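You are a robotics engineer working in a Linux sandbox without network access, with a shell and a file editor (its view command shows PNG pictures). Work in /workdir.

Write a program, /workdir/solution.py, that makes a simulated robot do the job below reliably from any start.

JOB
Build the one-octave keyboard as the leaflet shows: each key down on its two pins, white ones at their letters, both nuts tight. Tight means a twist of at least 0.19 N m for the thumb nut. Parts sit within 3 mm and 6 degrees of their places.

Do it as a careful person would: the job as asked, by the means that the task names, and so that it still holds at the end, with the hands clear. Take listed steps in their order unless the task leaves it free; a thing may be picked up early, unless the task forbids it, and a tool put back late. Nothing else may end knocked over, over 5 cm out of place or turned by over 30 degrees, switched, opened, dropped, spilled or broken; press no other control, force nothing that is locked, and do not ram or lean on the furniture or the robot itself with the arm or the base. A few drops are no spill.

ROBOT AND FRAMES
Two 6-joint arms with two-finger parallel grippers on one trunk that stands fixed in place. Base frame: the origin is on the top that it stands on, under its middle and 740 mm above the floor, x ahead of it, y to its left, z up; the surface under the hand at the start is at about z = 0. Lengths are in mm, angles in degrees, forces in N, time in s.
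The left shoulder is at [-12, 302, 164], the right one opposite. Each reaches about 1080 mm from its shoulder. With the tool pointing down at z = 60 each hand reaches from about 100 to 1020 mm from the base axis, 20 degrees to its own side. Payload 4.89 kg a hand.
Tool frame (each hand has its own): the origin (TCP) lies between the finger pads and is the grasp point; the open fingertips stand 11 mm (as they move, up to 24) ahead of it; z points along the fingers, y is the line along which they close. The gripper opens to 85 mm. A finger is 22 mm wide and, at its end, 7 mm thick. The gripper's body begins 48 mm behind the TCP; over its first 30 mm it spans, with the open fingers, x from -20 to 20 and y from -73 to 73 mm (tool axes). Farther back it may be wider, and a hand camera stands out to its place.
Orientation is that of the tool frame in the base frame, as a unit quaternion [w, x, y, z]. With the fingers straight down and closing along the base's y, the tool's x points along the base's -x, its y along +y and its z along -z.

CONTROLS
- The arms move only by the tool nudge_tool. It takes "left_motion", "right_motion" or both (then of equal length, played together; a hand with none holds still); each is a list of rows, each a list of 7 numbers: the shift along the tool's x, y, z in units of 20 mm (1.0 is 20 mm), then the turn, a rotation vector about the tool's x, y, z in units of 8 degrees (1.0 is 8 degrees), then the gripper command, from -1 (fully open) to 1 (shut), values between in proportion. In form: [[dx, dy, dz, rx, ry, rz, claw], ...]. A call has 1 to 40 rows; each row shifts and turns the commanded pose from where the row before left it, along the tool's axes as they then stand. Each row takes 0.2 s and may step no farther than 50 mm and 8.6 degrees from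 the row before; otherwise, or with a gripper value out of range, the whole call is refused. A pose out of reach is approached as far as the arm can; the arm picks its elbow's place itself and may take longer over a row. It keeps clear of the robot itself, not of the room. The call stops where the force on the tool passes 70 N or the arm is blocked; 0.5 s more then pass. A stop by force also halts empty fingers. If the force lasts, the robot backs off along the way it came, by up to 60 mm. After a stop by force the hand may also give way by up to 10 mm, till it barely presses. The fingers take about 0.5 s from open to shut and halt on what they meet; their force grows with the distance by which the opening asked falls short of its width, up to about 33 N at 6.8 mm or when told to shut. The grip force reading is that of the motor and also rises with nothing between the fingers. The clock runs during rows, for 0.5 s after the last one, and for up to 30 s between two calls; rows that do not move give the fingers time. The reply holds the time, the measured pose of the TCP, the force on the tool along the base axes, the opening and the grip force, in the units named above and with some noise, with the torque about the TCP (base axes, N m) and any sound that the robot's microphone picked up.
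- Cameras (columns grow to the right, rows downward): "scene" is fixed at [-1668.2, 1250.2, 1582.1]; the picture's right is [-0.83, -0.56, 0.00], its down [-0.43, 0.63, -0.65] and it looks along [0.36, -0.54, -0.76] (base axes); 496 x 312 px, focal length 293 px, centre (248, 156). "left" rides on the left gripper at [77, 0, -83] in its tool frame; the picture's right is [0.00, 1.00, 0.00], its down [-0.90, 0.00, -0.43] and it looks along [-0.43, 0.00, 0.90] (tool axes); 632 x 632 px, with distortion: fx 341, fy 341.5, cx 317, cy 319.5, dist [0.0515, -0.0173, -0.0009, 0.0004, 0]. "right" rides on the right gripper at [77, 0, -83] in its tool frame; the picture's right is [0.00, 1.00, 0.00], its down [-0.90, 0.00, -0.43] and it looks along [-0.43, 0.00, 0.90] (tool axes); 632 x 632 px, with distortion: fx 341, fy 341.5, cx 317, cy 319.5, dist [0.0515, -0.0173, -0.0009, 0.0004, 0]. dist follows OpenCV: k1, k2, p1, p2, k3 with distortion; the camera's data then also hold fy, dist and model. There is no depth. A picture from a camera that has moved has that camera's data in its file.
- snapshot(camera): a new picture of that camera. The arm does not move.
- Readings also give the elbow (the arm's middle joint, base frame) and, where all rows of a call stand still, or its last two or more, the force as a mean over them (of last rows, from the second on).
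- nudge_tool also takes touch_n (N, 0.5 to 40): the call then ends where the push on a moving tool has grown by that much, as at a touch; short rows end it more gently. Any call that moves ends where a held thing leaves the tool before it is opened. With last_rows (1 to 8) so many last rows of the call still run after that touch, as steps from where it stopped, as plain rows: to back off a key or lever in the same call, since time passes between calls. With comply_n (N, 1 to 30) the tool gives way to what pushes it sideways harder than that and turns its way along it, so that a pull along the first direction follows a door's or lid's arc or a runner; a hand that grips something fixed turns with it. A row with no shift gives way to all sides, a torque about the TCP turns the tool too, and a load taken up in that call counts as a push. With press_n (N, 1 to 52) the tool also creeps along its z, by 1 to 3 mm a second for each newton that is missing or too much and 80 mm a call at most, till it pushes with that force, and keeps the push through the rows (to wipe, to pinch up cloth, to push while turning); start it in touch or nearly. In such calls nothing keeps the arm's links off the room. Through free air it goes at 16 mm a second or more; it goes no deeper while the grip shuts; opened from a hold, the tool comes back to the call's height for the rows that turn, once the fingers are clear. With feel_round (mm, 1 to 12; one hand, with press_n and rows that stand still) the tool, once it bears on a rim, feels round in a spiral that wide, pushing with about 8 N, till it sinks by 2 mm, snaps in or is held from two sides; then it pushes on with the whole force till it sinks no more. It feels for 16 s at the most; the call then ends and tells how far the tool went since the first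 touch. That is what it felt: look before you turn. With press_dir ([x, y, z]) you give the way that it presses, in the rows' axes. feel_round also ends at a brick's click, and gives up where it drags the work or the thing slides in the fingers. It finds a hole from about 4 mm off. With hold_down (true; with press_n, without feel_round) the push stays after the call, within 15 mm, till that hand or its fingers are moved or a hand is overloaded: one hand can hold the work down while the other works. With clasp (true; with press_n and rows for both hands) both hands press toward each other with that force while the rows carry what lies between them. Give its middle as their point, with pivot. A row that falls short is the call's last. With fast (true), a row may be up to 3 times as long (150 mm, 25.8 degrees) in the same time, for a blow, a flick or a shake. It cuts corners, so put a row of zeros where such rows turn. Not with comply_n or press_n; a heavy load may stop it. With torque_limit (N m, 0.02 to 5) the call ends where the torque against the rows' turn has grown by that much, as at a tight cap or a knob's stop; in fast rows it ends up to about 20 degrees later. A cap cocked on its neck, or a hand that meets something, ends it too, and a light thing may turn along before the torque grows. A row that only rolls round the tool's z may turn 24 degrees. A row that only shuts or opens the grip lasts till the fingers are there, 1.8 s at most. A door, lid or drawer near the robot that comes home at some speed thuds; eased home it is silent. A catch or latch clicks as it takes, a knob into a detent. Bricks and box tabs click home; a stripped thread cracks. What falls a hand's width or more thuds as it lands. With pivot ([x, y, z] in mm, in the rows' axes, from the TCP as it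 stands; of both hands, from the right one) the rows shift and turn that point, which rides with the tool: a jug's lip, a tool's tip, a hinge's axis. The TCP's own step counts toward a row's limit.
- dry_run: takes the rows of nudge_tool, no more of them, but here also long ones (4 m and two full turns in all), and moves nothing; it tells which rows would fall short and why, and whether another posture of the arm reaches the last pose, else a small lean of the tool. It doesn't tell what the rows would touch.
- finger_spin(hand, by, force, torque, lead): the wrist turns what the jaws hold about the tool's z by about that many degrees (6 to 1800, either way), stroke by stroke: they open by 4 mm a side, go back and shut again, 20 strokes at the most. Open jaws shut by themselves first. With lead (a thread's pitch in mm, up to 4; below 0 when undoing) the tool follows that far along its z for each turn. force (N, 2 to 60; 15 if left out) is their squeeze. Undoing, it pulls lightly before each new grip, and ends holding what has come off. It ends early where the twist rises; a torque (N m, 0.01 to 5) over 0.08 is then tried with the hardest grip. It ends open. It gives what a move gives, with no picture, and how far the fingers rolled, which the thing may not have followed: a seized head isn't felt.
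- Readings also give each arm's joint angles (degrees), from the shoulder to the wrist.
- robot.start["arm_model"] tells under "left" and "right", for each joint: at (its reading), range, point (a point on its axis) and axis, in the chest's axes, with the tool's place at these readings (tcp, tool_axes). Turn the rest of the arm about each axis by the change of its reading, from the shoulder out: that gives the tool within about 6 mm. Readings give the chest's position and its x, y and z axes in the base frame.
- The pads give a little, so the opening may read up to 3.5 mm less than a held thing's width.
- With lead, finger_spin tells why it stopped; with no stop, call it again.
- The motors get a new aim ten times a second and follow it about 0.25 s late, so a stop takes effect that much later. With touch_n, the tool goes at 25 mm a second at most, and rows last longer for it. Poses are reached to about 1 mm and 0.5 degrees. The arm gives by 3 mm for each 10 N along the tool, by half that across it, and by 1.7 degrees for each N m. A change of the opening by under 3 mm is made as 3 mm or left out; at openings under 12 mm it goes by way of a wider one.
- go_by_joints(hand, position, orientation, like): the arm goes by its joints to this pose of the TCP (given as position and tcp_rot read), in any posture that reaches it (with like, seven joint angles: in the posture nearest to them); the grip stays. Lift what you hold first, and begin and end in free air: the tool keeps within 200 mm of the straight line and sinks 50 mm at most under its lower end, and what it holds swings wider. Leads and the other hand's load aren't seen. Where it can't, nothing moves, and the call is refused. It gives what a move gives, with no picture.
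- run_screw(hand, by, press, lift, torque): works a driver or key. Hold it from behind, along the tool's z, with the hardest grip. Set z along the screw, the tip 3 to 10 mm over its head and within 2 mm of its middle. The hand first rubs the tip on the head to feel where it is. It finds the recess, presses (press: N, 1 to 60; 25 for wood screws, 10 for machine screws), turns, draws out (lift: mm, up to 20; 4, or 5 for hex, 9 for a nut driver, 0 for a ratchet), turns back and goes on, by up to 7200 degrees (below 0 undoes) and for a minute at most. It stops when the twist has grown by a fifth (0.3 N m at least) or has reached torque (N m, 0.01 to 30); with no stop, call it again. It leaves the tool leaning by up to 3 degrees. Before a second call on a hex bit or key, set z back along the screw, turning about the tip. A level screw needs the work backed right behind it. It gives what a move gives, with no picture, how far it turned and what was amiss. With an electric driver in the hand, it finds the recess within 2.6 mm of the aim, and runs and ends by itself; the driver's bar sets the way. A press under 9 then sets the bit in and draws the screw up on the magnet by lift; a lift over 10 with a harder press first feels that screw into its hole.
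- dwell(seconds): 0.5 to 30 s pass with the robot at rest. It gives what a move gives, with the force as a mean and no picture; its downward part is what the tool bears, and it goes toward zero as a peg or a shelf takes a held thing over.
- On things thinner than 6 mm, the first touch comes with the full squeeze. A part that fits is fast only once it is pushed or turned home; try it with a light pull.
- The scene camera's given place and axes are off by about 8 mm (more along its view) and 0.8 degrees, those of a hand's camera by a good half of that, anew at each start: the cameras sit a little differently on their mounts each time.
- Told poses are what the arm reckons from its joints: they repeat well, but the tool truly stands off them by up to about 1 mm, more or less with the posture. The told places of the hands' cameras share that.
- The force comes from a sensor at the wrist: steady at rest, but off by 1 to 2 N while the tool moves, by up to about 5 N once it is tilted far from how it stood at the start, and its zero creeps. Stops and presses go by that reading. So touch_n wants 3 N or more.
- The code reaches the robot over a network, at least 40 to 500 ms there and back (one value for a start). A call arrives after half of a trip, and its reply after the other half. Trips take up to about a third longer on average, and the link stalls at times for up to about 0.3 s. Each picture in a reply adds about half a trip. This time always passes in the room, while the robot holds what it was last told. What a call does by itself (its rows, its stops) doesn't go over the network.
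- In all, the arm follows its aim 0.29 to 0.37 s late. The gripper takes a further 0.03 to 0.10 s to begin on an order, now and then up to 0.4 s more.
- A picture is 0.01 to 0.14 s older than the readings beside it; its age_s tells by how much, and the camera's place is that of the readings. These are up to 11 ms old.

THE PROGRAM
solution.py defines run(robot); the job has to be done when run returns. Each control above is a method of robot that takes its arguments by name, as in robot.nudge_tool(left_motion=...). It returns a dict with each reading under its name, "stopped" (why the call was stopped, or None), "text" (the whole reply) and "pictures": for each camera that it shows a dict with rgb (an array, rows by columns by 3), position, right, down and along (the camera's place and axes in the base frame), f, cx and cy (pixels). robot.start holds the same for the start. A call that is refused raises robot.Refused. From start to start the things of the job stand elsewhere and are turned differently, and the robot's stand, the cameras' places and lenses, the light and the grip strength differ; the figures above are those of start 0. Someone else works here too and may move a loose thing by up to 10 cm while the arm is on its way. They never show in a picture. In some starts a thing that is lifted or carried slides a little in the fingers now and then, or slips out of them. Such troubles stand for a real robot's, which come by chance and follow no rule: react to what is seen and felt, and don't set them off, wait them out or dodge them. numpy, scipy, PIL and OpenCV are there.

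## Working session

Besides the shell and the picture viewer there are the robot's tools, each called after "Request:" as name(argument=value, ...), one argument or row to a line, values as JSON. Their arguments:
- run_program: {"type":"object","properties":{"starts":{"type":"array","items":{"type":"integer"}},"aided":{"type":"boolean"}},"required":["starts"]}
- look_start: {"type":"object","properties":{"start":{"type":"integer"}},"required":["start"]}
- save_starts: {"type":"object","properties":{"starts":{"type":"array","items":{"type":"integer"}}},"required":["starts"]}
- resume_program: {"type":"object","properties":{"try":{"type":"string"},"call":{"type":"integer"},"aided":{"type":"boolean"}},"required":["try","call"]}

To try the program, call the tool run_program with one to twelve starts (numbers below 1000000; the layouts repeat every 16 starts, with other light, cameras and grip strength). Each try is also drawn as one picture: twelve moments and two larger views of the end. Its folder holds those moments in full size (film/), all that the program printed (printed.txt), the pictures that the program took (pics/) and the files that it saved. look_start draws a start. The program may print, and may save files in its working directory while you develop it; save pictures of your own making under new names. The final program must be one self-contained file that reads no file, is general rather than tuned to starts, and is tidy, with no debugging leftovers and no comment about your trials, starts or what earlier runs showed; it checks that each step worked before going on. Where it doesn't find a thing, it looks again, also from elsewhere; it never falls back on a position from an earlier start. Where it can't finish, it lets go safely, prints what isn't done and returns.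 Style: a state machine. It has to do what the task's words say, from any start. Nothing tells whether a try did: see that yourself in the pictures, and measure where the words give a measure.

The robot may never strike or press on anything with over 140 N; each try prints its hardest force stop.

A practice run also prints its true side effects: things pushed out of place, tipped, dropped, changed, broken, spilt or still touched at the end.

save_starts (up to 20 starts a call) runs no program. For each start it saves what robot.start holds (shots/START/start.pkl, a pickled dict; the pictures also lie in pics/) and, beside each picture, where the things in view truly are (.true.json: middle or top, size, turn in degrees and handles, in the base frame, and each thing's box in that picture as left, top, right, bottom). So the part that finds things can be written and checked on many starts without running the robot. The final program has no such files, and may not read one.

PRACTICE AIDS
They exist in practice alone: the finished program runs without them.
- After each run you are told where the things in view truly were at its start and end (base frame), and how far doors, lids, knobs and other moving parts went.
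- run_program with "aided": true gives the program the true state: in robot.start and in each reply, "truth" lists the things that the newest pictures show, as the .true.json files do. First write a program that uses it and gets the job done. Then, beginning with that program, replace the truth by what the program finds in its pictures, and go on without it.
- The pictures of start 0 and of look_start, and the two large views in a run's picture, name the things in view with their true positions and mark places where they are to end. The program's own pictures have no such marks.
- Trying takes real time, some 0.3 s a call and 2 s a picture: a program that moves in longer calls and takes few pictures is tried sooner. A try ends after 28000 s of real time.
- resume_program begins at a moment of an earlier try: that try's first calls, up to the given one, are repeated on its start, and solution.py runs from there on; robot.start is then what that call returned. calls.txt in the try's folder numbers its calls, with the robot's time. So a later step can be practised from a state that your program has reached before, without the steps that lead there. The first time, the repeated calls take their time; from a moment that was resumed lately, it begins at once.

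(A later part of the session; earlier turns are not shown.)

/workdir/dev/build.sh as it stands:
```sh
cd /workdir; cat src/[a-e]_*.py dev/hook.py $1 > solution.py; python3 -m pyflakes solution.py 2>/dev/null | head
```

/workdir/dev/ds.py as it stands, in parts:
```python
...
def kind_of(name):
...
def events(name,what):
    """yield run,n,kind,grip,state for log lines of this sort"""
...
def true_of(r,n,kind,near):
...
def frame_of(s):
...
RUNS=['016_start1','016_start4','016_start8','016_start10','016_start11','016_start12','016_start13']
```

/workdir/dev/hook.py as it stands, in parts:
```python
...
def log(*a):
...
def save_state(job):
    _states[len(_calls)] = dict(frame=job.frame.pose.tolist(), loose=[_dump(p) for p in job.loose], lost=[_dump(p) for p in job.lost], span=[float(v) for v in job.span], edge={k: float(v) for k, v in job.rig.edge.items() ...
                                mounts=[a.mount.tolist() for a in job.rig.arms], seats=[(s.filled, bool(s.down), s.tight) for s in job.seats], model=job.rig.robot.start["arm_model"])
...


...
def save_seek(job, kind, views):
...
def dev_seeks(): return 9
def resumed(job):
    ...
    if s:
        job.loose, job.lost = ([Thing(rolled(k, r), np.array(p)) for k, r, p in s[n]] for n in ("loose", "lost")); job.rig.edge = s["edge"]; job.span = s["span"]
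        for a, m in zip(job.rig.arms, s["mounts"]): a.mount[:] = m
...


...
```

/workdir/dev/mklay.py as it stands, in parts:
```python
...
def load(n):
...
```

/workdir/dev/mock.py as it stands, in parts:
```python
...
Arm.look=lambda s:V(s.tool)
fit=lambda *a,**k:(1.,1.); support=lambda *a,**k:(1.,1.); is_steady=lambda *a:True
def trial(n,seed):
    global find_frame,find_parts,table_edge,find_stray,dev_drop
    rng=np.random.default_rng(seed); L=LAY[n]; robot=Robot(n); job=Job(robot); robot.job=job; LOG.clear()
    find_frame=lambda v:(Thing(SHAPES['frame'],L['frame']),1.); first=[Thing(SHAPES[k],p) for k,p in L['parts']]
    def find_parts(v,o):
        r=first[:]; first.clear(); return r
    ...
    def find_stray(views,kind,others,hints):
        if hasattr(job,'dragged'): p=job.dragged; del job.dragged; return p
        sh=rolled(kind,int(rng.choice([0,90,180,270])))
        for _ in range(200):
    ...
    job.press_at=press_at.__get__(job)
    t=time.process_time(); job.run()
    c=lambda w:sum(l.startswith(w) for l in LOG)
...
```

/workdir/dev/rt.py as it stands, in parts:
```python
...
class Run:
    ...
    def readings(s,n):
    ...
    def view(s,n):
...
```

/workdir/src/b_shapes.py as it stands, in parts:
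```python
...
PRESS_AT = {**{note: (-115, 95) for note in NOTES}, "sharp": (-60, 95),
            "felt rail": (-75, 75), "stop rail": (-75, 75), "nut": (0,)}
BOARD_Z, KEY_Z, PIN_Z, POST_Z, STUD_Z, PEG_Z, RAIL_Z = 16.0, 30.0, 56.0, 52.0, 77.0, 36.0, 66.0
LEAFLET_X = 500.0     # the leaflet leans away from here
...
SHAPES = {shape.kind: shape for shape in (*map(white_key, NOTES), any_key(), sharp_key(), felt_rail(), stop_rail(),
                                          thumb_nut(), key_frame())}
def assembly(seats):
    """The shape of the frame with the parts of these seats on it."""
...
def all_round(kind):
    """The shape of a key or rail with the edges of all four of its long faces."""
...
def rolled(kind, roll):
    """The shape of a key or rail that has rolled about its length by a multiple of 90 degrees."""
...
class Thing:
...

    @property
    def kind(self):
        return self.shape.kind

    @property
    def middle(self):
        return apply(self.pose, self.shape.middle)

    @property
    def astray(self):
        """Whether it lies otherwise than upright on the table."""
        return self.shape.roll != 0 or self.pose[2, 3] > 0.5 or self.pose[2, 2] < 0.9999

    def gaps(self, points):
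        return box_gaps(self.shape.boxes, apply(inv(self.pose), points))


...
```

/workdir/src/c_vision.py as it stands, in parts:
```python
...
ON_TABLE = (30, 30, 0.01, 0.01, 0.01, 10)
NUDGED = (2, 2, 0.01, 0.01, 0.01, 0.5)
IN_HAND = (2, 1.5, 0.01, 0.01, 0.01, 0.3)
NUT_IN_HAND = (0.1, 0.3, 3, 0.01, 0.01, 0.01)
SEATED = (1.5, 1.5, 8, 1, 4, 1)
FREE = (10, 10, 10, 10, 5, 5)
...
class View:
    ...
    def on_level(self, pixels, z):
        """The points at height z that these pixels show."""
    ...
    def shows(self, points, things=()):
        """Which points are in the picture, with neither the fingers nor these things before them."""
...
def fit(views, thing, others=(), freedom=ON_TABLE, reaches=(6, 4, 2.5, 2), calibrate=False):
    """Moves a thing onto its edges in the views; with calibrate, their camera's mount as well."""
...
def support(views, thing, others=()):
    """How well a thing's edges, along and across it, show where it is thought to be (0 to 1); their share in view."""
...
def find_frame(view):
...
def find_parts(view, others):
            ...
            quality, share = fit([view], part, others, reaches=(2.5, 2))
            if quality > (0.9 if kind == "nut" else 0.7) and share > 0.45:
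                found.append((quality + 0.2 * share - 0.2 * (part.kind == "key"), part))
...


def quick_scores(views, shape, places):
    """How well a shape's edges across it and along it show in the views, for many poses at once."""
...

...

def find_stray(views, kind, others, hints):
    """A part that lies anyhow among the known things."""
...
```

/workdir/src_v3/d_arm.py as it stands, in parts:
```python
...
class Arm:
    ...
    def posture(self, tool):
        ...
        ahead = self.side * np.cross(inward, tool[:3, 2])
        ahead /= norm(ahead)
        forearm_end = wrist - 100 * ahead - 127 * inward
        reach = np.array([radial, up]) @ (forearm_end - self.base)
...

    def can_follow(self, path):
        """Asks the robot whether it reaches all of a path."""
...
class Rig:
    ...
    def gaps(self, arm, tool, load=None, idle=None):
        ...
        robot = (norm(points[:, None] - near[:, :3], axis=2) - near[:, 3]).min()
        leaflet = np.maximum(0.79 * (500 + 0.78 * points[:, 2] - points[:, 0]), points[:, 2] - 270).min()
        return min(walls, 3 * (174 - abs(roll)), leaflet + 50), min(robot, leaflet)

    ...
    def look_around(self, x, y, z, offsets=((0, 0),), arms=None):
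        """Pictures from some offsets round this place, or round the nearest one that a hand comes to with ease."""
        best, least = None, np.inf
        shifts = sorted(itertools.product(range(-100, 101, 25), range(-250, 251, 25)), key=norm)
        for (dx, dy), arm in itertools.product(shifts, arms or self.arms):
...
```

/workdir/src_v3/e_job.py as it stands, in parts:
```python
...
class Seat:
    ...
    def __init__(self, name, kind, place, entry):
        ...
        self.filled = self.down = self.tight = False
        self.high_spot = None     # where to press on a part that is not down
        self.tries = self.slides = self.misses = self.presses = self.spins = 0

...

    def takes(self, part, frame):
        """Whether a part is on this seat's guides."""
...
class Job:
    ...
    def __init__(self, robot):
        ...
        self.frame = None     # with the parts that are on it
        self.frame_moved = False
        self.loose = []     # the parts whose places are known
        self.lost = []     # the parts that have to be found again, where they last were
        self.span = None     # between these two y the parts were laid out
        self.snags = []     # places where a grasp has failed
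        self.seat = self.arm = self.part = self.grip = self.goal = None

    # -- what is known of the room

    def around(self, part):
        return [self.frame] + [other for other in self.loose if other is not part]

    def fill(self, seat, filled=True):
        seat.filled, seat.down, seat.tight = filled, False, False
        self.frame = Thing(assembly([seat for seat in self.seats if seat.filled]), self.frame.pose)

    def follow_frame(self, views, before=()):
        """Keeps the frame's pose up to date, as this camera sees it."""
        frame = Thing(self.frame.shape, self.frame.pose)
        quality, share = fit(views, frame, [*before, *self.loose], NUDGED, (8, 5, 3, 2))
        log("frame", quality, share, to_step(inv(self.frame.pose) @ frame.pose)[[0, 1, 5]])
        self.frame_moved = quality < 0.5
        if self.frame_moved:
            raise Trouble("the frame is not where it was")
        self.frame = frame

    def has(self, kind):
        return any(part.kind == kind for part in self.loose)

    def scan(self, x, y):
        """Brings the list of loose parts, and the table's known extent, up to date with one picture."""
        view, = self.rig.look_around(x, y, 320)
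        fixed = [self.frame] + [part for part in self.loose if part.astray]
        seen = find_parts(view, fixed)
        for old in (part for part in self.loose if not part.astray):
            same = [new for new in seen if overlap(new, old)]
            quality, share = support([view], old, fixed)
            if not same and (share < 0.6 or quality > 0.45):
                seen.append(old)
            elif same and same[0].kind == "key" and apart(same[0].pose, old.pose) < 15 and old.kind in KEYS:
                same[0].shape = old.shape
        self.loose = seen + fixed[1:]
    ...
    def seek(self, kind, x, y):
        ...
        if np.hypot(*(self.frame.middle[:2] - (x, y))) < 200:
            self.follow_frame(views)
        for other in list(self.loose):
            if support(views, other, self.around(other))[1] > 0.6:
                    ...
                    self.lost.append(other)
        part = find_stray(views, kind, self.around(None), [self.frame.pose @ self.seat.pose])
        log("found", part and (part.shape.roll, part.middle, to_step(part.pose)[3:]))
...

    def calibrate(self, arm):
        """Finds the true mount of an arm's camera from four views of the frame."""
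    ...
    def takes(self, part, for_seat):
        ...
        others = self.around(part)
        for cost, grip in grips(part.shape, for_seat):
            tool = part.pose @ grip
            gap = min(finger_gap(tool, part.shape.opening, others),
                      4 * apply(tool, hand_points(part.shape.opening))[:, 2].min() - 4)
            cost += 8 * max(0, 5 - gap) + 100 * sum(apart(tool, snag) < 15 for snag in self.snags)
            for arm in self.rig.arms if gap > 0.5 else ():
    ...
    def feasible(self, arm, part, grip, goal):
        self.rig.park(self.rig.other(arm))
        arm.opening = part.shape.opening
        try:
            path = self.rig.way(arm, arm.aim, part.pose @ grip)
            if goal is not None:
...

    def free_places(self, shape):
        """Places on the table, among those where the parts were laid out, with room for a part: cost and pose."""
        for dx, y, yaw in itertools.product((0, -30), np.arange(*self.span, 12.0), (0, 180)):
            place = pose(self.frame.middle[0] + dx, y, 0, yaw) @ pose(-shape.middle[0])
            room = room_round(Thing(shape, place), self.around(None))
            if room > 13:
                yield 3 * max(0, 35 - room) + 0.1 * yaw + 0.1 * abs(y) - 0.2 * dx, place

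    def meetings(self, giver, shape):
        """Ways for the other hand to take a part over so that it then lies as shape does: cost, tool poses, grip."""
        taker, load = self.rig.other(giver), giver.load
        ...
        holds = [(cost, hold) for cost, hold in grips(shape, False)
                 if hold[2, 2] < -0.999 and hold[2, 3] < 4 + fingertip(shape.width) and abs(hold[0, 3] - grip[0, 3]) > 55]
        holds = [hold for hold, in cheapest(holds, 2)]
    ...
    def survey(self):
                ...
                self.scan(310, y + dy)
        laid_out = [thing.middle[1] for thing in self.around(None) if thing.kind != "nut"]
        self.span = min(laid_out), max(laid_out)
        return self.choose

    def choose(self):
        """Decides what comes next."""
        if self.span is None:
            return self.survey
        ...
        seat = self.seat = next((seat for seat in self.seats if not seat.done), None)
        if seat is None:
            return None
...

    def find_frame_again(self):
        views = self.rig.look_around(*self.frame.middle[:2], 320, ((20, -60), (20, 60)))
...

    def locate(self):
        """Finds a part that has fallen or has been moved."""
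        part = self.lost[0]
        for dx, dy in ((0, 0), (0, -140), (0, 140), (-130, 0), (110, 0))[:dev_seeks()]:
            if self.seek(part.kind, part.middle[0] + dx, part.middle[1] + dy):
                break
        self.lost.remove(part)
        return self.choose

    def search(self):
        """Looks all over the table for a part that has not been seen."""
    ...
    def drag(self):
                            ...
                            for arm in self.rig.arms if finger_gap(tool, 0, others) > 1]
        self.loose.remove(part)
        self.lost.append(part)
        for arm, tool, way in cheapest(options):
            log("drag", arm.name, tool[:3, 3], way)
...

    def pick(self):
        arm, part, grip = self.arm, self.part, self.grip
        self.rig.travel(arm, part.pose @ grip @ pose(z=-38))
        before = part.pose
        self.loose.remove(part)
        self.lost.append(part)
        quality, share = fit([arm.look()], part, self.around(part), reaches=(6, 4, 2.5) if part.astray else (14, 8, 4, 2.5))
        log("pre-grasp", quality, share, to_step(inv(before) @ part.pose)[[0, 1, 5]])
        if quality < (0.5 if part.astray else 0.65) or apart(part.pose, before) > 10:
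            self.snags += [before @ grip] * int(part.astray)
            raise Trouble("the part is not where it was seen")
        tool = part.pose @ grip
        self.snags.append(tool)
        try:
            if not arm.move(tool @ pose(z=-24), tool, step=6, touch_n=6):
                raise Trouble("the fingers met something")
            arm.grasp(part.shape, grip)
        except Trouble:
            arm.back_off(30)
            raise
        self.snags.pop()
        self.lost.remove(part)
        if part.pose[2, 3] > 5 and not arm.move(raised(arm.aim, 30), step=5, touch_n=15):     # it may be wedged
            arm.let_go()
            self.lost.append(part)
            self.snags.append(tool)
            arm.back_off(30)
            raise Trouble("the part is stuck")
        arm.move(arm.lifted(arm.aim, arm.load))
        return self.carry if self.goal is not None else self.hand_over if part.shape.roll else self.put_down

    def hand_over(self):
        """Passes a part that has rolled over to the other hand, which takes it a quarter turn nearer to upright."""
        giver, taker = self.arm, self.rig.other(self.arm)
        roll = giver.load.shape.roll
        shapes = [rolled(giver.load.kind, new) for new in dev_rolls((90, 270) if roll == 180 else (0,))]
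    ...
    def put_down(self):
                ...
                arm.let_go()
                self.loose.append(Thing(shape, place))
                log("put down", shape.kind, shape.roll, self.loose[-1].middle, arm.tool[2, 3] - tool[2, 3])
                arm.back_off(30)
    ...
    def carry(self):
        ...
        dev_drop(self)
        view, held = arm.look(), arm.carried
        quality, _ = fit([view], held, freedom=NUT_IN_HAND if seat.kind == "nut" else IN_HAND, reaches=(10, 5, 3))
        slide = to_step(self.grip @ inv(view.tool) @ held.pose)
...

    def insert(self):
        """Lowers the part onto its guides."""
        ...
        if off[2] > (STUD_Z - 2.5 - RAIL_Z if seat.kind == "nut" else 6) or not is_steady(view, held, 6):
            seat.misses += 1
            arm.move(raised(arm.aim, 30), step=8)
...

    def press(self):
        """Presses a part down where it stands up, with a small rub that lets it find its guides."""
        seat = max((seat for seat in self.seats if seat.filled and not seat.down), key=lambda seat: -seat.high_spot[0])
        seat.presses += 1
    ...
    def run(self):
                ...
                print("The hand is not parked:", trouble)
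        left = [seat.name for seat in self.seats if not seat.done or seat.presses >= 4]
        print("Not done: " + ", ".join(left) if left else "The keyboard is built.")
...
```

```bash
cd /workdir && sed -n 255,270p runs/016_start4/log.txt; grep -n scan runs/016_start4/log.txt | cut -c1-200; cat > dev/t22.py <<'E'
exec(open('/workdir/dev/ds.py').read())
r=Run('016_start4'); st=pickle.load(open(r.d+'/states.pkl','rb')); s=st[max(k for k in st if k<=450)]
class R: start={**r.start,**r.readings(450)}
rig=Rig(R); rig.edge=s['edge']; print(rig.edge)
for n in range(436,456):
    c=r.calls[n-1]; print(n,c[0],[k for k in c[1]],c[2].get('stopped'),c[2].get('right_position'),c[2].get('left_position'))
for a in rig.arms: print(a.name,a.tool[:3,3],yaw_of(a.tool),rig.gaps(a,a.tool),rig.gaps(a,rig.parking(a)))
E
python3 dev/t22.py
```

```text
426 down [ 0.15  0.11 -0.48  0.    0.08  0.02] 0.97 [-0.1, 0.0, -0.9] [0.0, -0.03, 0.01]
426   steady [1. 1. 1. 1. 1. 1.] [ 0.14 -0.   -0.12  0.    0.57 -0.01]
432 frame 0.82 0.61 [-0.1  -0.1  -0.03]
432 check the key A 0.97 0.77 [ 0.23 -0.3  -1.03  0.11 -0.13  0.2 ] [-1.29 -0.82]
432 ===== the key B 720.8
433 plan right B [ 317.81 -448.07    9.  ] [62.   0.  31.5  0.  -0.   0. ] False
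435 pre-grasp 0.99 0.69 [-0.28  0.49 -0.01]
437 width 12.0
439 INJECT the key B 0.6
440 ===== the key B 734.1
446 seek B 341.29 -299.1
446 found None
446 ===== the stop rail 739.6
450 TROUBLE the right arm has no free way
450 ===== the stop rail 745.1
454 TROUBLE the right arm has no free way
5:13 scan 310 -276.05 [629, 579] C(321,-292) D(302,-494) B(317,-448) F(320,-246) E(344,-387) A(376,-338) key(245,-573) key(353,61)
6:15 scan 310 -456.05 [629, 579] B(317,-448) C(321,-292) D(302,-494) A(376,-338) E(344,-387) key(245,-572) F(320,-246) key(353,61)
8:26 scan 310 103.95 [629, 579] sharp(347,155) sharp(382,196) felt rail(349,295) nut(138,54) nut(212,133) sharp(363,119) sharp(303,243) sharp(353,61) key(732,-335) B(317,-448) C(321,-292) D(302,-494) 
9:28 scan 310 283.95 [629, 579] sharp(348,154) felt rail(351,295) nut(213,132) sharp(364,118) stop rail(305,359) sharp(355,60) nut(139,54) sharp(305,243) sharp(384,195) key(732,-335) B(317,-448) C(321
{-1: 629.3875674147757, 1: 579.9}
436 nudge_tool ['right_motion', 'touch_n'] None [385.8, -455.8, 31.6] [414.5, 424.9, 500.7]
437 nudge_tool ['right_motion'] None [385.7, -455.8, 31.6] [414.6, 424.9, 500.7]
438 nudge_tool ['right_motion'] None [384.9, -455.3, 136.1] [414.5, 424.9, 500.7]
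439 nudge_tool ['right_motion'] None [409.3, -292.8, 140.7] [414.5, 425.0, 500.7]
440 nudge_tool ['right_motion'] None [409.2, -292.9, 140.6] [414.6, 424.9, 500.7]
441 nudge_tool ['right_motion'] None [341.8, -369.0, 230.2] [414.6, 424.9, 500.7]
442 snapshot ['camera'] None None None
443 nudge_tool ['right_motion'] None [340.2, -229.2, 229.8] [414.5, 424.9, 500.7]
444 snapshot ['camera'] None None None
445 nudge_tool ['right_motion'] None [426.5, -299.5, 229.8] [414.6, 425.0, 500.7]
446 snapshot ['camera'] None None None
447 nudge_tool ['right_motion'] None [631.6, -407.8, 229.0] [414.6, 424.9, 500.7]
448 snapshot ['camera'] None None None
449 nudge_tool ['right_motion'] None [631.8, -267.4, 230.9] [414.5, 425.0, 500.7]
450 snapshot ['camera'] None None None
451 nudge_tool ['right_motion'] None [632.4, -408.2, 229.5] [414.6, 424.8, 500.7]
452 snapshot ['camera'] None None None
453 nudge_tool ['right_motion'] None [631.2, -267.9, 229.9] [414.5, 425.0, 500.7]
454 snapshot ['camera'] None None None
455 nudge_tool ['right_motion'] None [632.3, -408.5, 229.5] [414.6, 424.8, 500.7]
right [ 631.8 -267.4  230.9] -0.11470611204379476 (np.float64(64.77156152685481), np.float64(14.771561526854804)) (np.float64(72.80714411185829), np.float64(289.0689661032327))
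left [414.5 425.  500.7] 0.11447692961329094 (np.float64(24.356865484548052), np.float64(289.13516357428654)) (np.float64(23.519576697082584), np.float64(289.0689661032327))
```

```bash
cd /workdir && cp -r src src_v4 && python3 - <<'E'
import re
def sub(f,a,b,c=1):
    s=open(f).read(); assert s.count(a)>=1,(f,a); open(f,'w').write(s.replace(a,b) if c==0 else s.replace(a,b,c))
V='src/c_vision.py'; B='src/b_shapes.py'; D='src/d_arm.py'; J='src/e_job.py'
sub(V,'''NUDGED = (2, 2, 0.01, 0.01, 0.01, 0.5)
IN_HAND = (2, 1.5, 0.01, 0.01, 0.01, 0.3)
NUT_IN_HAND = (0.1, 0.3, 3, 0.01, 0.01, 0.01)
''','''NUDGED = (2, 2, 1, 0.3, 0.3, 0.5)
IN_HAND = (2, 1.5, 0.01, 0.01, 0.01, 0.3)
SLIDING = (2, 1.5, 2, 0.01, 2, 0.3)
''')
s=open(V).read(); i=s.index('def find_stray')
open(V,'w').write(s[:i]+'''def nut_guesses(views):
    """Poses of a level nut whose hole is a dark spot in the first view, at the height that the other views show."""
    shape, heights, places = SHAPES["nut"], np.arange(6.0, 96, 2), []
    for pixel in dark_spots(views[0], 2.8, 60):
        column = np.array([pose(*views[0].on_level([pixel], z)[0] - (0, 0, 13)) for z in heights])
        places += [place for place in distinct(column, quick_scores(views, shape, column), 2) if looks_like_nut(views[0], place)]
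    return places


def sunk(part, others):
    """How deep a part would be in the table or in other things."""
    hull = apply(part.pose, np.vstack([part.shape.hull, part.shape.hull * (1, 0, 0) + (0, 0, 8)]))
    return -min(hull[:, 2].min(), *(thing.gaps(hull).min() for thing in others))


def as_it_lies(kind, place):
    """The part with this pose, in the shape that has its upper face on top."""
    turns = (0, 90, 180, 270) if kind != "nut" else (0,)
    roll = max(turns, key=lambda roll: (place @ pose(roll=-roll))[2, 2])
    part = Thing(rolled(kind, roll), place @ inv(rolled(kind, roll).turn))
    if kind == "stop rail" and roll == 180:     # it is the same either way up
        part.shape = SHAPES[kind]
    if part.shape.roll == 0 and part.pose[2, 2] > 0.995 and abs(part.middle[2] - part.shape.middle[2]) < 2.5:
        part.pose = pose(*part.middle[:2], 0, yaw_of(part.pose)) @ pose(*-part.shape.middle[:2])
    return part


def find_stray(views, kind, others, hints):
    """A part that lies anyhow among the known things, or None."""
    shape = SHAPES[kind] if kind == "nut" else all_round(kind)
    best, best_score = None, 0.75 if kind == "nut" else 0.55
    for place in [*hints, *(nut_guesses(views) if kind == "nut" else bar_guesses(views, shape, others))]:
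        part = Thing(shape, place)
        quality, share = fit(views, part, others, FREE)
        score = quality - 0.05 * max(0, sunk(part, others) - (6 if kind == "nut" else 2.5)) - 0.3 * (1 - share)
        if score > best_score:
            best, best_score = part, score
    return best and as_it_lies(kind, best.pose)


def find_in_hand(view, held, others=()):
    """Moves a held part to where it is seen between the fingers. Returns how well it shows there."""
    pad = view.tool @ pose(z=14)
    slid = [Thing(held.shape, pad @ pose(pitch=pitch) @ inv(pad) @ held.pose, True) for pitch in (0, -5, 5, -11, 11)]
    qualities = [fit([view], part, others, SLIDING, (10, 7, 5, 3, 2.5))[0] for part in slid]
    quality, _ = fit([view], held, others, IN_HAND, (10, 5, 3))
    for part, better, margin in zip(slid, qualities, (0.08, 0.1, 0.1, 0.1, 0.1)):
        if better > quality + margin:
            held.pose, quality = part.pose, better
    return quality
''')
sub(V,'''            if quality > (0.9 if kind == "nut" else 0.7) and share > 0.45:''','''            if quality > (0.9 if kind == "nut" else 0.7) and share > 0.45 and part.middle[0] < LEAFLET_X + 80:''')
E
cat > dev/t23.py <<'E'
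exec(open('/workdir/dev/ds.py').read())
for name in RUNS:
    for r,n,kind,grip,s,l in events(name,sys.argv[1]):
        if sys.argv[1]=='down' and r.calls[n-1][0]!='snapshot': continue
        v=r.view(n); sh=SHAPES[kind]; nom=v.tool@inv(grip)
        t=true_of(r,n,kind,apply(nom,sh.middle))
        d=apply(inv(nom),t['centre'])-sh.middle if t else np.zeros(3)
        held=Thing(sh,nom,True); q=find_in_hand(v,held,[frame_of(s)]); e=apply(inv(nom)@held.pose,sh.middle)-sh.middle; st=to_step(inv(nom)@held.pose)
        if q<.8 or abs(e-d).max()>1.7 or abs(st[4])>1: print(name[9:],n,kind[:5],'T',d.round(0),t and t['tilt'],'| %.2f'%q,e.round(1),st[4].round(1))
E
python3 dev/t23.py 'in hand' | sed 's/  */ /g'; echo; python3 dev/t23.py down | sed 's/  */ /g'
```

```text
1 138 E T [ 0. -0. -3.] 5 | 0.99 [-0.6 1.4 -3.2] -2.2
10 158 C T [ 1. -0. -1.] 3 | 0.99 [-0.6 -0.3 0. ] -0.0
10 178 D T [ 1. -1. -2.] 3 | 0.92 [-0.3 0.4 -1.4] -1.7
10 198 E T [ 1. -1. 0.] 2 | 0.89 [-0.5 -0.1 0. ] -0.0
10 251 A T [ 1. -0. -0.] 2 | 0.88 [-0.9 0.1 0. ] -0.0
10 258 A T [ 1. -1. 10.] 5 | 0.94 [-0.2 -0.1 9.3] 7.5
10 279 A T [ 2. -0. 12.] 7 | 0.94 [ 0.5 -0.1 10. ] 8.3
10 312 A T [ 1. -0. -0.] 2 | 0.99 [-0.5 -0.1 0. ] -0.0
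10 321 A T [ 3. -1. 19.] 13 | 0.97 [ 1.7 -0.5 17.7] 14.4
10 334 A T [ 1. -1. 0.] 2 | 0.97 [-0.4 0.2 -0. ] 0.0
10 343 A T [ 3. -1. 20.] 13 | 0.99 [ 2.2 -0.3 18.5] 14.9
10 376 A T [-7. -0. 0.] 2 | 0.51 [ 2.3 -0. -0.1] -1.5
10 384 A T [-6. -1. 11.] 5 | 0.59 [-0. -0.1 9.7] 9.5
10 397 A T [-6. -0. 0.] 3 | 0.51 [ 2.5 0.1 -0.2] -1.3
10 405 A T [-2. -1. 28.] 17 | 0.41 [2.8 1.3 0. ] 0.0
10 418 A T [-9. -1. -9.] 9 | 0.44 [-3.5 0.4 0. ] -0.0
10 453 stop T [0. 1. 1.] 4 | 0.83 [ 0.2 -0.3 0.7] -3.9
10 468 stop T [-0. -1. 0.] 0 | 0.77 [ 1. 1.4 -0. ] 0.0
10 474 stop T [ 0. -0. -0.] 3 | 0.77 [ 0.9 1. -0.2] 2.4
10 492 stop T [-0. -0. 0.] 0 | 0.72 [1. 1.3 0. ] -0.0
10 500 stop T [-0. -1. -0.] 3 | 0.74 [0.6 1. 0. ] 2.2
10 508 stop T [ 1. -0. -0.] 5 | 0.82 [ 0.9 1.1 -0. ] 4.1
10 521 stop T [-0. -0. 0.] 0 | 0.64 [ 1. 1.3 -0. ] -0.0
10 538 stop T [ 0. -0. 1.] 0 | 0.77 [1. 1.3 0.2] -0.3
10 546 stop T [ 1. -1. 1.] 2 | 0.85 [0.8 1.1 0.2] 1.8
10 552 stop T [-0. -0. 0.] 4 | 0.77 [0.5 1.1 0.3] 3.9
10 565 stop T [-1. -0. -0.] 1 | 0.72 [ 0.4 0.9 -0. ] 0.0
10 584 stop T [ 1. -1. 0.] 0 | 0.72 [ 1.1 1.3 -0. ] -0.0
10 590 stop T [0. 0. 0.] 2 | 0.81 [ 0.8 1.2 -0.3] 1.9
10 597 stop T [-0. -1. -0.] 4 | 0.78 [ 0.2 1.1 -0.3] 3.6
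10 610 stop T [-0. -0. 1.] 1 | 0.67 [0.9 1.2 0. ] -0.0
10 627 stop T [-0. -1. 1.] 1 | 0.73 [ 0.7 1.1 -0. ] 0.0
10 633 stop T [-0. -0. 0.] 3 | 0.72 [0.9 1.1 0.1] 2.2
10 640 stop T [-0. -1. -0.] 5 | 0.81 [ 0.6 1. -0.4] 4.0
11 241 sharp T [9. 1. 1.] 0 | 0.53 [-0.4 -0.3 0.2] -0.4
11 254 sharp T [ 9. 1. -3.] 3 | 0.62 [-1.1 -0.5 -2.3] -0.8
11 267 sharp T [ 9. 1. -3.] 2 | 0.57 [-1.5 -0.6 -0. ] 0.0
13 169 F T [ 0. -0. 0.] 2 | 0.78 [-0.3 0.6 -0. ] -0.0
13 178 F T [ 2. -1. 16.] 10 | 0.81 [ 1.3 0.1 13.8] 11.8

1 57 sharp T [0. 0. 1.] 0 | 0.79 [-0. 1.5 -0. ] 0.0
1 65 sharp T [0. 0. 0.] 0 | 0.79 [ 0.2 0.9 -0. ] 0.0
1 207 B T [-0. -1. -0.] 2 | 0.93 [-0.1 1. -0.9] -1.5
4 201 felt T [ 1. -0. -0.] 0 | 0.80 [-0.4 0.3 0. ] -0.0
10 164 C T [ 1. -1. -0.] 3 | 1.00 [-0.5 -0.1 0. ] -0.0
10 184 D T [ 2. -0. -2.] 3 | 0.94 [-0.5 0.1 -0. ] 0.0
10 255 A T [ 1. -1. 11.] 5 | 0.94 [-0.3 -0.4 10. ] 7.7
10 276 A T [ 2. -1. 11.] 6 | 0.94 [ 0.6 -0.5 10.2] 8.5
10 298 A T [ 4. -0. 19.] 12 | 0.94 [ 1.9 -0.4 17.9] 13.9
10 318 A T [ 3. -1. 19.] 12 | 0.53 [-1.6 -0.2 18.6] 13.6
10 340 A T [ 3. -1. 19.] 12 | 0.97 [ 2. -0.4 18.8] 15.1
10 362 A T [ 5. -1. 25.] 18 | 0.45 [ 1.5 0.5 13.2] 13.1
10 381 A T [-6. 0. 12.] 6 | 0.59 [-0.6 0.1 9.3] 9.2
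10 402 A T [-3. -1. 28.] 17 | 0.53 [-1. 0.4 13. ] 12.3
10 450 stop T [-1. 0. 1.] 4 | 0.90 [ 0.7 -0.3 0.9] -3.5
10 471 stop T [ 0. 0. -0.] 3 | 0.78 [0.4 1.3 0.2] 2.5
10 478 stop T [ 0. -1. 1.] 0 | 0.74 [0.5 1.5 0. ] 0.0
10 497 stop T [-0. -1. 1.] 3 | 0.75 [0.8 0.9 0.3] 2.2
10 505 stop T [0. 0. 0.] 5 | 0.81 [0.8 1.5 2.3] 2.0
10 543 stop T [ 1. -0. 1.] 3 | 0.74 [0.7 1.1 0.7] 1.6
10 549 stop T [ 0. -0. 0.] 5 | 0.74 [0.4 0.8 1.9] 1.4
10 570 stop T [-1. -0. -0.] 4 | 0.66 [0.1 1.3 0.4] 2.4
10 587 stop T [ 0. -0. 0.] 2 | 0.73 [0.6 0.8 0. ] 0.0
10 594 stop T [ 1. -0. 0.] 4 | 0.70 [ 0.2 1.1 -0.2] 3.7
10 613 stop T [ 1. -1. 1.] 0 | 0.82 [1.1 1.2 0. ] -0.0
10 630 stop T [-0. -0. 1.] 3 | 0.72 [0.5 0.9 0. ] 1.9
10 637 stop T [-0. -0. 0.] 4 | 0.68 [0.7 1.3 1.9] 1.9
13 175 F T [ 2. -1. 15.] 10 | 0.93 [ 1.3 0.2 14.8] 12.2
```

```bash
cd /workdir && python3 - <<'E'
def sub(f,a,b):
    s=open(f).read(); assert s.count(a)==1,(f,s.count(a),a); open(f,'w').write(s.replace(a,b))
def between(f,a,b,new):
    s=open(f).read(); i=s.index(a); j=s.index(b,i); open(f,'w').write(s[:i]+new+s[j:])
V='src/c_vision.py'; B='src/b_shapes.py'; D='src/d_arm.py'; J='src/e_job.py'
between(V,'    pad = view.tool @ pose(z=14)','    return quality\n','''    pad = view.tool @ pose(z=14)
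    slides = [pose(pitch=pitch) for pitch in (0, -5, 5, -11, 11)] + [pose(x) for x in (-8, 8)]
    slid = [Thing(held.shape, pad @ slide @ inv(pad) @ held.pose, True) for slide in slides]
    quality, _ = fit([view], held, others, IN_HAND, (10, 5, 3))
    for part in slid:
        better, _ = fit([view], part, others, SLIDING, (10, 7, 5, 3, 2.5))
        if better > quality + 0.09:
            held.pose, quality = part.pose, better
''')
sub(B,'''    def gaps(self, points):
        return box_gaps''','''    @property
    def stance(self):
        """Its pose once the fingers have rolled it level, as far as they can."""
        roll, axis = np.degrees(np.arctan2(self.pose[2, 1], self.pose[2, 2])), pose(z=self.shape.height / 2)
        return self.pose @ axis @ pose(roll=-np.clip(roll, -20, 20)) @ inv(axis)

    @property
    def opening(self):
        """How wide the fingers open for it."""
        return self.shape.opening + round(min(6.0, 16 * abs(self.pose[2, 1])))

    def gaps(self, points):
        return box_gaps''')
sub(D,'''        ahead /= norm(ahead)
''','''        if norm(ahead) < 0.35:     # the wrist would flip
            return None
        ahead /= norm(ahead)
''')
sub(D,'''        return min(walls, 3 * (174 - abs(roll)), leaflet + 50), min(robot, leaflet)''',
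'''        table = (balls[10:, 2] - balls[10:, 3]).min() - 40
        return min(walls, table, 3 * (174 - abs(roll)), leaflet + 50), min(robot, leaflet)''')
sub(D,'''500 + 0.78 * points''','''LEAFLET_X + 0.78 * points''')
sub(D,'''        best, least = None, np.inf
        shifts''','''        best, least, x = None, np.inf, np.clip(x, 150, LEAFLET_X - 50)
        shifts''')
sub(J,'''    @property
    def done(self):
        return self.filled and self.down and (self.tight or self.kind != "nut")
''','''    @property
    def done(self):
        return self.filled and self.down and (self.tight or self.kind != "nut")

    @property
    def wants_work(self):
        return not self.done and (self.presses < 4 or not self.filled)
''')
sub(J,"self.tries = self.slides = self.misses = self.presses = self.spins = 0","self.tries = self.slides = self.misses = self.presses = 0")
between(J,'        self.frame_moved = False\n','    def calibrate','''        self.loose = []     # the parts whose places are known
        self.lost = []     # the parts that have to be found again, where they last were
        self.berths = []     # places on the table where a part may be laid
        self.snags = []     # places where a grasp has failed
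        self.seat = self.arm = self.part = self.grip = self.goal = None

    # -- what is known of the room

    def around(self, part=None):
        return [self.frame] + [other for other in self.loose if other is not part]

    def has(self, kind):
        return any(part.kind == kind for part in self.loose)

    def lacks(self, kind):
        return sum(part.kind == kind for part in self.loose) < sum(seat.kind == kind and not seat.filled for seat in self.seats)

    def lose(self, part):
        self.loose.remove(part)
        self.lost.append(part)

    def fill(self, seat, filled=True):
        seat.filled, seat.down, seat.tight = filled, False, False
        self.frame = Thing(assembly([seat for seat in self.seats if seat.filled]), self.frame.pose)

    def follow_frame(self, views, before=()):
        """Keeps the frame's pose up to date. Returns its pose as this camera sees it."""
        seen, others = Thing(SHAPES["frame"], self.frame.pose), [*before, *self.loose]
        quality, share = fit(views, seen, [self.frame, *others], NUDGED, (8, 5, 3, 2))
        log("frame", quality, share, to_step(inv(self.frame.pose) @ seen.pose)[[0, 1, 2, 5]])
        if quality < 0.5:
            seen, shifts = Thing(self.frame.shape, self.frame.pose), range(-105, 106, 3)
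            if find_near(views, seen, others, shifts, shifts, range(-12, 13, 2)) < max(0.55, quality + 0.15):
                return self.frame.pose
            log("FRAME MOVED", to_step(inv(self.frame.pose) @ seen.pose))
        self.frame.pose = pose(*seen.pose[:2, 3], 0, yaw_of(seen.pose))
        return seen.pose

    def scan(self, x, y):
        """Brings the list of loose parts, and the table's known extent, up to date with one picture."""
        view, = self.rig.look_around(x, y, 320)
        fixed = [self.frame] + [part for part in self.loose if part.astray]
        self.loose = merged(view, [part for part in self.loose if not part.astray], fixed) + fixed[1:]
        for side, known in self.rig.edge.items():
            self.rig.edge[side] = table_edge(view, side, known, [self.frame])
        log("scan", x, y, [*map(int, self.rig.edge.values())], " ".join("%s(%d,%d)" % (p.kind, *p.middle[:2]) for p in self.loose))

    def seek(self, kind, x, y):
        """Looks from three sides for a part, however it may lie near this place. Returns whether it is found."""
        views = self.rig.look_around(x, y, 230, STEREO)
        log("seek", kind, x, y); save_seek(self, kind, views)
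        if np.hypot(*(self.frame.middle[:2] - (x, y))) < 200:
            self.follow_frame(views)
        for other in list(self.loose):
            if support(views, other, self.around(other))[1] > 0.6:
                if fit(views, other, self.around(other), reaches=(5, 3, 2))[0] < 0.5:
                    log("gone", other.kind, other.middle)
                    self.lose(other)
        found = False
        for view in views:
            for part in find_parts(view, self.around()):
                if self.lacks(part.kind) and lies_flat(views, part, self.around()):
                    log("flat", part.kind, part.middle)
                    self.loose.append(part)
                    found |= part.kind == kind
        seats = [seat for seat in self.seats if seat.kind == kind and not seat.filled]
        part = None if found else find_stray(views, kind, self.around(), [self.frame.pose @ seat.pose for seat in seats])
        log("found", part and (part.shape.roll, part.middle, to_step(part.pose)[3:]))
        seat = part and next((seat for seat in seats if seat.takes(part, self.frame)), None)
        if seat:
            self.fill(seat)
        elif part:
            self.loose.append(part)
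        return found or part is not None

''')
sub(V,'''def quick_scores''','''def merged(view, known, others):
    """The parts on the table after a new picture. A known one stays unless the picture speaks against it."""
    parts = find_parts(view, others)
    for old in known:
        rivals = [new for new in parts if overlap(new, old)]
        quality, share = fit([view], Thing(old.shape, old.pose), others, reaches=(4, 2.5))
        bars = [support([view], new, others)[0] - 0.1 + 0.4 * ((old.kind == "key") - (new.kind == "key")) for new in rivals]
        if quality > max([0.45, *bars]) or (share < 0.6 and not rivals):
            parts = [new for new in parts if new not in rivals] + [old]
    return parts


def lies_flat(views, part, others):
    """Whether the views agree that a part lies upright on the table."""
    free = Thing(part.shape, part.pose)
    quality, _ = fit(views, free, others, FREE)
    return quality > 0.7 and abs(free.middle[2] - part.middle[2]) < 2.5 and free.pose[2, 2] > 0.995


def quick_scores''')
between(J,'''        for cost, grip in grips(part.shape, for_seat):''','''            cost += 8 * max''','''        for cost, grip in grips(part.shape, for_seat):
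            tool = part.stance @ grip
            gap = min(finger_gap(tool, part.opening, others), 4 * apply(tool, hand_points(part.opening))[:, 2].min() - 4)
''')
sub(J,'''        arm.opening = part.shape.opening
        try:
            path = self.rig.way(arm, arm.aim, part.pose @ grip)''','''        arm.opening = part.opening
        try:
            path = self.rig.way(arm, arm.aim, part.stance @ grip)''')
between(J,'    def free_places','    def meetings','''    def free_places(self, shape):
        """Places on the table with room for a part: cost and pose."""
        for berth, yaw in itertools.product(self.berths, (0, 180)):
            place = berth @ pose(yaw=yaw) @ pose(-shape.middle[0])
            room = room_round(Thing(shape, place), self.around())
            if room > 6:
                yield (3 * max(0, 35 - room) + 20 * max(0, 13 - room) + 0.1 * abs(yaw_of(place)) + 0.1 * abs(berth[1, 3])
                       + 0.2 * abs(berth[0, 3] - self.frame.middle[0])), place

''')
sub(J,"abs(hold[0, 3] - grip[0, 3]) > 55]","abs(hold[0, 3] - grip[0, 3]) > 47]")
sub(J,'''        laid_out = [thing.middle[1] for thing in self.around(None) if thing.kind != "nut"]
        self.span = min(laid_out), max(laid_out)
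''','''        laid_out = [thing for thing in self.around() if thing.kind not in ("nut", "key")]
        ys = [thing.middle[1] for thing in laid_out]
        self.berths = [pose(*thing.middle[:2], 0, yaw_of(thing.pose)) for thing in laid_out]
        self.berths += [pose(self.frame.middle[0] + dx, y) for dx in (0, -30) for y in np.arange(min(ys), max(ys), 12.0)]
''')
between(J,'        if self.span is None:','        if seat is None:','''        if not self.berths:
            return self.survey
        seat = self.seat = next((seat for seat in self.seats if seat.wants_work), None)
''')
between(J,'    def find_frame_again','    def search','''    def locate(self):
        """Finds a part that has fallen or has been moved."""
        part = self.lost.pop(0)
        for dx, dy in ((0, 0), (0, -140), (0, 140), (-130, 0), (110, 0))[:dev_seeks()]:
            if not self.lacks(part.kind) or self.seek(part.kind, part.middle[0] + dx, part.middle[1] + dy):
                break
        return self.choose

''')
sub(J,'''        self.loose.remove(part)
        self.lost.append(part)
        for arm, tool, way in''','''        self.lose(part)
        for arm, tool, way in''')
between(J,'    def pick(self):','    def hand_over','''    def pick(self):
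        """Looks at the part from close by, takes it and lifts it."""
        arm, part, grip = self.arm, self.part, self.grip
        self.rig.travel(arm, part.stance @ grip @ pose(z=-38))
        before, view = part.pose, arm.look()
        self.lose(part)
        if part.astray:
            quality, _ = fit([view], part, self.around(), reaches=(6, 4, 2.5))
        else:
            quality = find_near([view], part, self.around(), range(-12, 13, 2), range(-6, 7, 2), (-3, 0, 3))
        log("pre-grasp", quality, to_step(inv(before) @ part.pose)[[0, 1, 5]])
        self.snags += [part.stance @ grip] * int(part.astray)
        if quality < (0.45 if part.astray else 0.65) or apart(part.pose, before) > 15:
            raise Trouble("the part is not where it was seen")
        tool = part.stance @ grip
        try:
            if not arm.move(tool @ pose(z=-24), tool, step=6, touch_n=6):
                raise Trouble("the fingers met something")
            arm.grasp(part.shape, grip)
            if part.pose[2, 3] > 5 and not arm.move(raised(arm.aim, 30), step=5, touch_n=15):
                raise Trouble("the part is stuck")
        except Trouble:
            self.snags.append(tool)
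            if arm.load:
                arm.let_go()
            arm.back_off(30)
            raise
        self.lost.remove(part)
        arm.move(arm.lifted(arm.aim, arm.load))
        if self.goal is not None:
            return self.carry
        arm.see_load(arm.look(), self.around())
        return self.hand_over if part.shape.roll else self.put_down

''')
sub(J,'''                self.loose.append(Thing(shape, place))
                log("put down", shape.kind, shape.roll, self.loose[-1].middle, arm.tool[2, 3] - tool[2, 3])''',
'''                (self.lost if shape.roll else self.loose).append(Thing(shape, place))
                log("put down", shape.kind, shape.roll, apply(place, shape.middle), arm.tool[2, 3] - tool[2, 3])''')
between(J,'''        view, held = arm.look(), arm.carried
        quality, _ = fit([view], held, freedom=NUT''','    def insert','''        view, frame = arm.look(), self.frame.pose
        quality = arm.see_load(view, [self.frame])
        slide = to_step(self.grip @ arm.load.pose)
        log("in hand", quality, slide, arm.width)
        if quality < 0.6 - 0.05 * seat.slides or abs(slide[2]) > 5 or abs(slide[4]) > 5:
            seat.slides += 1
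            raise Trouble("the part has slid in the fingers")
        self.follow_frame([view], [arm.carried])
        return self.insert if apart(self.frame.pose, frame) < 6 else self.carry

''')
sub(D,'''    def can_follow''','''    def see_load(self, view, others):
        """Brings the load's place in the fingers up to date. Returns how well it shows."""
        held = self.carried
        quality = find_in_hand(view, held, others)
        if quality > 0.5:
            self.load.pose = inv(view.tool) @ held.pose
        return quality

    def can_follow''')
between(J,'''        view, held = arm.look(), arm.carried
        off = to_step''','''            seat.misses += 1''','''        quality = arm.see_load(arm.look(), [self.frame])
        heights = seat.heights(inv(end) @ arm.carried.pose)
        log("down", to_step(inv(end) @ arm.carried.pose), heights, quality, self.rig.readings[arm.name + "_force"], self.rig.readings[arm.name + "_ft_torque"])
        if quality < 0.45 or heights.max() > (STUD_Z - 2.5 - RAIL_Z if seat.kind == "nut" else 9):
''')
sub(J,'''        self.high_spot = None     # where to press on a part that is not down
''','''        self.spots = np.array([(x, self.shape.middle[1] * (x < 0), 0) for x in PRESS_AT[kind]])
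        self.high_spot = None     # where to press on a part that is not down
''')
sub(J,'''    def takes(self, part, frame):''','''    def heights(self, off):
        """How high the part stands at the spots where it may be pressed, if it is off its place by this pose."""
        return apply(off, self.spots)[:, 2]

    def takes(self, part, frame):''')
between(J,'''        self.follow_frame(views)
        filled =''','    def press(self)','''        frame = self.follow_frame(views)
        filled = [seat for seat in self.seats if seat.filled]
        for seat in filled:
            place = frame @ seat.pose
            part, rest = Thing(seat.shape, place), Thing(assembly([s for s in filled if s is not seat]), frame)
            quality, share = fit(views, part, [rest], SEATED, (7, 4, 2.5))
            heights = seat.heights(inv(place) @ part.pose)
            if not seat.down or heights.max() > 1.5 or quality < 0.6: log("check", seat.name, quality, share, to_step(inv(place) @ part.pose), heights)
            if share < 0.25 and seat.down:
                continue
            if quality < 0.4 or not seat.takes(part, self.frame):
                self.fill(seat, False)
                self.lost.append(part)
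                continue
            seat.down = heights.max() < 2.8
            seat.high_spot = seat.spots[heights.argmax()] + (0, 0, heights.max())
        return self.press if not self.lost and self.standing_up() else self.choose

''')
sub(J,'''        seat = max((seat for seat in self.seats if seat.filled and not seat.down), key=lambda seat: -seat.high_spot[0])''','''        seat = min(self.standing_up(), key=lambda seat: seat.high_spot[0])''')
sub(J,'''    def lose(self, part):''','''    def standing_up(self):
        return [seat for seat in self.seats if seat.filled and not seat.down and seat.wants_work]

    def lose(self, part):''')
sub(J,"if not seat.done or seat.presses >= 4]","if not seat.done]")
s=open(J).read().replace("self.around(None)","self.around()"); open(J,'w').write(s)
H='dev/hook.py'
sub(H,"span=[float(v) for v in job.span]","berths=[b.tolist() for b in job.berths]")
sub(H,'''job.span = s["span"]''','''job.berths = [np.array(b) for b in s["berths"]] if "berths" in s else [pose(s["frame"][0][3] - 15, y) for y in np.arange(*s["span"], 12.0)]''')
E
sh dev/build.sh; cat > dev/t24.py <<'E'
# survey replay: find_frame + scans on stored runs, against truth
exec(open('/workdir/dev/ds.py').read())
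for name in RUNS+sys.argv[1:]:
    r=Run(name); F=Thing(SHAPES['frame'],r.frame['right']); loose=[]
    m=r.mount['right'].copy(); r.mount['right'][:]=np.eye(4); f,q=find_frame(r.view(r.snaps[0])); r.mount['right'][:]=m
    print(name,'frame %.2f'%q,f and to_step(inv(F.pose)@f.pose)[[0,1,5]].round(1))
    T={}
    for n in [int(x) for x in re.findall(r'(\d+) scan',r.log)][:4]:
        loose=merged(r.view(n),loose,[F])
        for t in r.calls[n-1][2].get('truth') or []:
            if 'yaw' in t and kind_of(t['name']) in SHAPES: T[t['name'],tuple(t['centre'])]=t
    out=''
    for p in loose:
        ts=[t for t in T.values() if kind_of(t['name'])==p.kind]
        e=min((apply(inv(p.pose),t['centre'])-p.shape.middle for t in ts),key=norm) if ts else None
        out+=' %s%s'%(p.kind[:5],'(%d,%d)'%tuple(e[:2].round()) if e is not None else '?'+str(p.middle[:2].round()))
    print('  ',len(loose),len(T),out,flush=True)
E
python3 dev/t24.py
```

```text
016_start1 frame 0.91 [-4.8 -2.9  0.2]
   14 15  stop (0,-2) sharp(-1,-1) sharp(0,2) felt (-1,-2) sharp(-1,-2) sharp(-1,-1) key?[185.   6.] E(-1,0) B(-1,-1) C(-1,-1) G(1,1) F(-1,-1) A(-1,-1) key?[ 222. -694.]
016_start4 frame 0.87 [-7.8 -0.4  0.3]
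   16 16  stop (0,3) sharp(1,2) sharp(1,2) felt (-1,-2) nut(1,1) nut(1,2) sharp(0,3) sharp(1,2) sharp(0,3) C(1,2) D(1,1) B(1,1) F(1,1) E(1,1) A(1,2) key?[ 245. -573.]
016_start8 frame 0.88 [ 1.5 -1.2 -0.5]
   16 15  stop (1,1) sharp(0,1) sharp(-1,0) sharp(0,0) sharp(0,1) felt (0,1) nut(0,1) nut(-27,-77) sharp(-1,1) E(0,1) B(0,1) C(0,1) G(0,0) D(0,1) F(0,2) key?[ 249. -539.]
016_start10 frame 0.82 [ 3.9 -2.9 -0.1]
   14 15  stop (0,1) sharp(0,1) sharp(0,1) sharp(0,1) felt (0,1) sharp(-1,1) sharp(0,1) E(0,0) D(-1,0) A(0,1) C(0,0) F(1,0) G(0,0) B(0,0)
016_start11 frame 0.85 [5.7 1.8 0.3]
   14 16  stop (0,1) sharp(-1,0) sharp(-1,1) sharp(-1,0) sharp(-1,0) D(0,1) B(-1,1) C(0,1) A(0,1) E(0,1) G(0,1) F(0,1) sharp(-1,0) nut(0,1)
016_start12 frame 0.47 [-8.4 18.9  0.2]
   12 14  stop (1,0) sharp(-2,1) sharp(-2,0) sharp(-1,1) sharp(-1,1) D(-1,0) G(0,1) C(-1,1) A(-1,1) E(0,0) F(0,1) B(0,1)
016_start13 frame 0.90 [ 3.7  2.4 -0.1]
   15 15  stop (-2,0) sharp(0,-1) felt (2,-1) nut(1,0) sharp(0,-1) sharp(1,-1) sharp(0,0) sharp(0,0) C(1,-2) A(1,-1) D(0,-2) F(1,-1) B(1,-1) E(1,-1) key?[ 194. -726.]
```

```bash
cd /workdir && python3 - <<'E'
s=open('dev/mock.py').read()
s=s.replace("is_steady=lambda *a:True","find_in_hand=lambda *a:1.; find_near=lambda *a:1.; merged=lambda v,k,o:k+FIRST(); find_parts=lambda *a:[]")
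s=s.replace("global find_frame,find_parts,","global find_frame,FIRST,").replace("def find_parts(v,o):","def FIRST():")
s=s.replace("        sh=rolled(kind,int(","        if hasattr(job,'laid'): p=job.laid; del job.laid; return p\n        sh=rolled(kind,int(")
s=s.replace("    t=time.process_time(); job.run()","""    pd=Job.put_down
    def put_down(s):
        r=pd(s)
        if s.lost: s.laid=s.lost[-1]
        return r
    job.put_down=put_down.__get__(job)
    t=time.process_time(); job.run()""")
open('dev/mock.py','w').write(s)
E
(timeout 560 python3 dev/mock.py "range(0,16,2)" [0,1] > /tmp/m0.txt 2>&1 &) ; timeout 560 python3 dev/mock.py "range(1,16,2)" [0,1] > /tmp/m1.txt 2>&1; sleep 15; cat /tmp/m0.txt /tmp/m1.txt | grep -v "is built" | cut -c1-250
```

```text
 start 0 0 rows 1229 gaps [14. 10.] cpu 21 drops 0 meet 0 drag 0 []
 start 0 1 rows 3821 gaps [14.  4.] cpu 96 drops 11 meet 13 drag 1 []
 start 2 0 rows 1182 gaps [ 6. 12.] cpu 17 drops 0 meet 0 drag 0 []
 start 2 1 rows 2578 gaps [ 6. 12.] cpu 38 drops 6 meet 8 drag 0 []
 start 4 0 rows 1226 gaps [ 9. 11.] cpu 12 drops 0 meet 0 drag 0 []
 start 4 1 rows 3163 gaps [ 9. 10.] cpu 42 drops 10 meet 9 drag 0 []
 start 6 0 rows 1300 gaps [ 10. -17.] cpu 17 drops 0 meet 0 drag 0 []
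 start 6 1 rows 3863 gaps [ 10. -17.] cpu 80 drops 11 meet 13 drag 0 []
 start 8 0 rows 1238 gaps [24. 11.] cpu 16 drops 0 meet 0 drag 0 []
 start 8 1 rows 3146 gaps [5. 5.] cpu 78 drops 10 meet 9 drag 0 []
 start 10 0 rows 1210 gaps [ -9. -59.] cpu 19 drops 0 meet 0 drag 0 []
 start 10 1 rows 3088 gaps [ -9. -59.] cpu 79 drops 10 meet 9 drag 0 []
Traceback (most recent call last):
  File "/workdir/dev/mock.py", line 70, in <module>
    for seed in eval(sys.argv[2]): trial(n,seed)
                                   ~~~~~^^^^^^^^
  File "/workdir/dev/mock.py", line 65, in trial
    t=time.process_time(); job.run()
                           ~~~~~~~^^
  File "<string>", line 1637, in run
  File "<string>", line 1354, in locate
  File "<string>", line 1220, in seek
  File "/workdir/dev/mock.py", line 52, in find_stray
    else: p=job.origin@pose(rng.normal(0,15),rng.normal(0,20),-sh.low[2],rng.normal(0,8))
            ^^^^^^^^^^
AttributeError: 'Job' object has no attribute 'origin'
 start 1 0 rows 1235 gaps [21.  4.] cpu 20 drops 0 meet 0 drag 0 []
 start 1 1 rows 3719 gaps [3. 4.] cpu 96 drops 11 meet 13 drag 0 []
 start 3 0 rows 1192 gaps [23. 12.] cpu 13 drops 0 meet 0 drag 0 []
 start 3 1 rows 2953 gaps [-1. -6.] cpu 40 drops 8 meet 9 drag 0 []
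 start 5 0 rows 1231 gaps [ 11. -15.] cpu 13 drops 0 meet 0 drag 0 []
 start 5 1 rows 3806 gaps [-17. -15.] cpu 55 drops 11 meet 13 drag 1 []
 start 7 0 rows 1237 gaps [  6. -44.] cpu 14 drops 0 meet 0 drag 0 []
 start 7 1 rows 3048 gaps [ -3. -44.] cpu 56 drops 8 meet 9 drag 0 []
 start 9 0 rows 1283 gaps [6. 7.] cpu 27 drops 0 meet 0 drag 0 []
 start 9 1 rows 3021 gaps [6. 7.] cpu 62 drops 8 meet 9 drag 0 []
 start 11 0 rows 1267 gaps [  8. -16.] cpu 27 drops 0 meet 0 drag 0 []
 start 11 1 rows 2114 gaps [  8. -16.] cpu 52 drops 4 meet 4 drag 0 []
 start 13 0 rows 1212 gaps [24.  9.] cpu 20 drops 0 meet 0 drag 0 []
```

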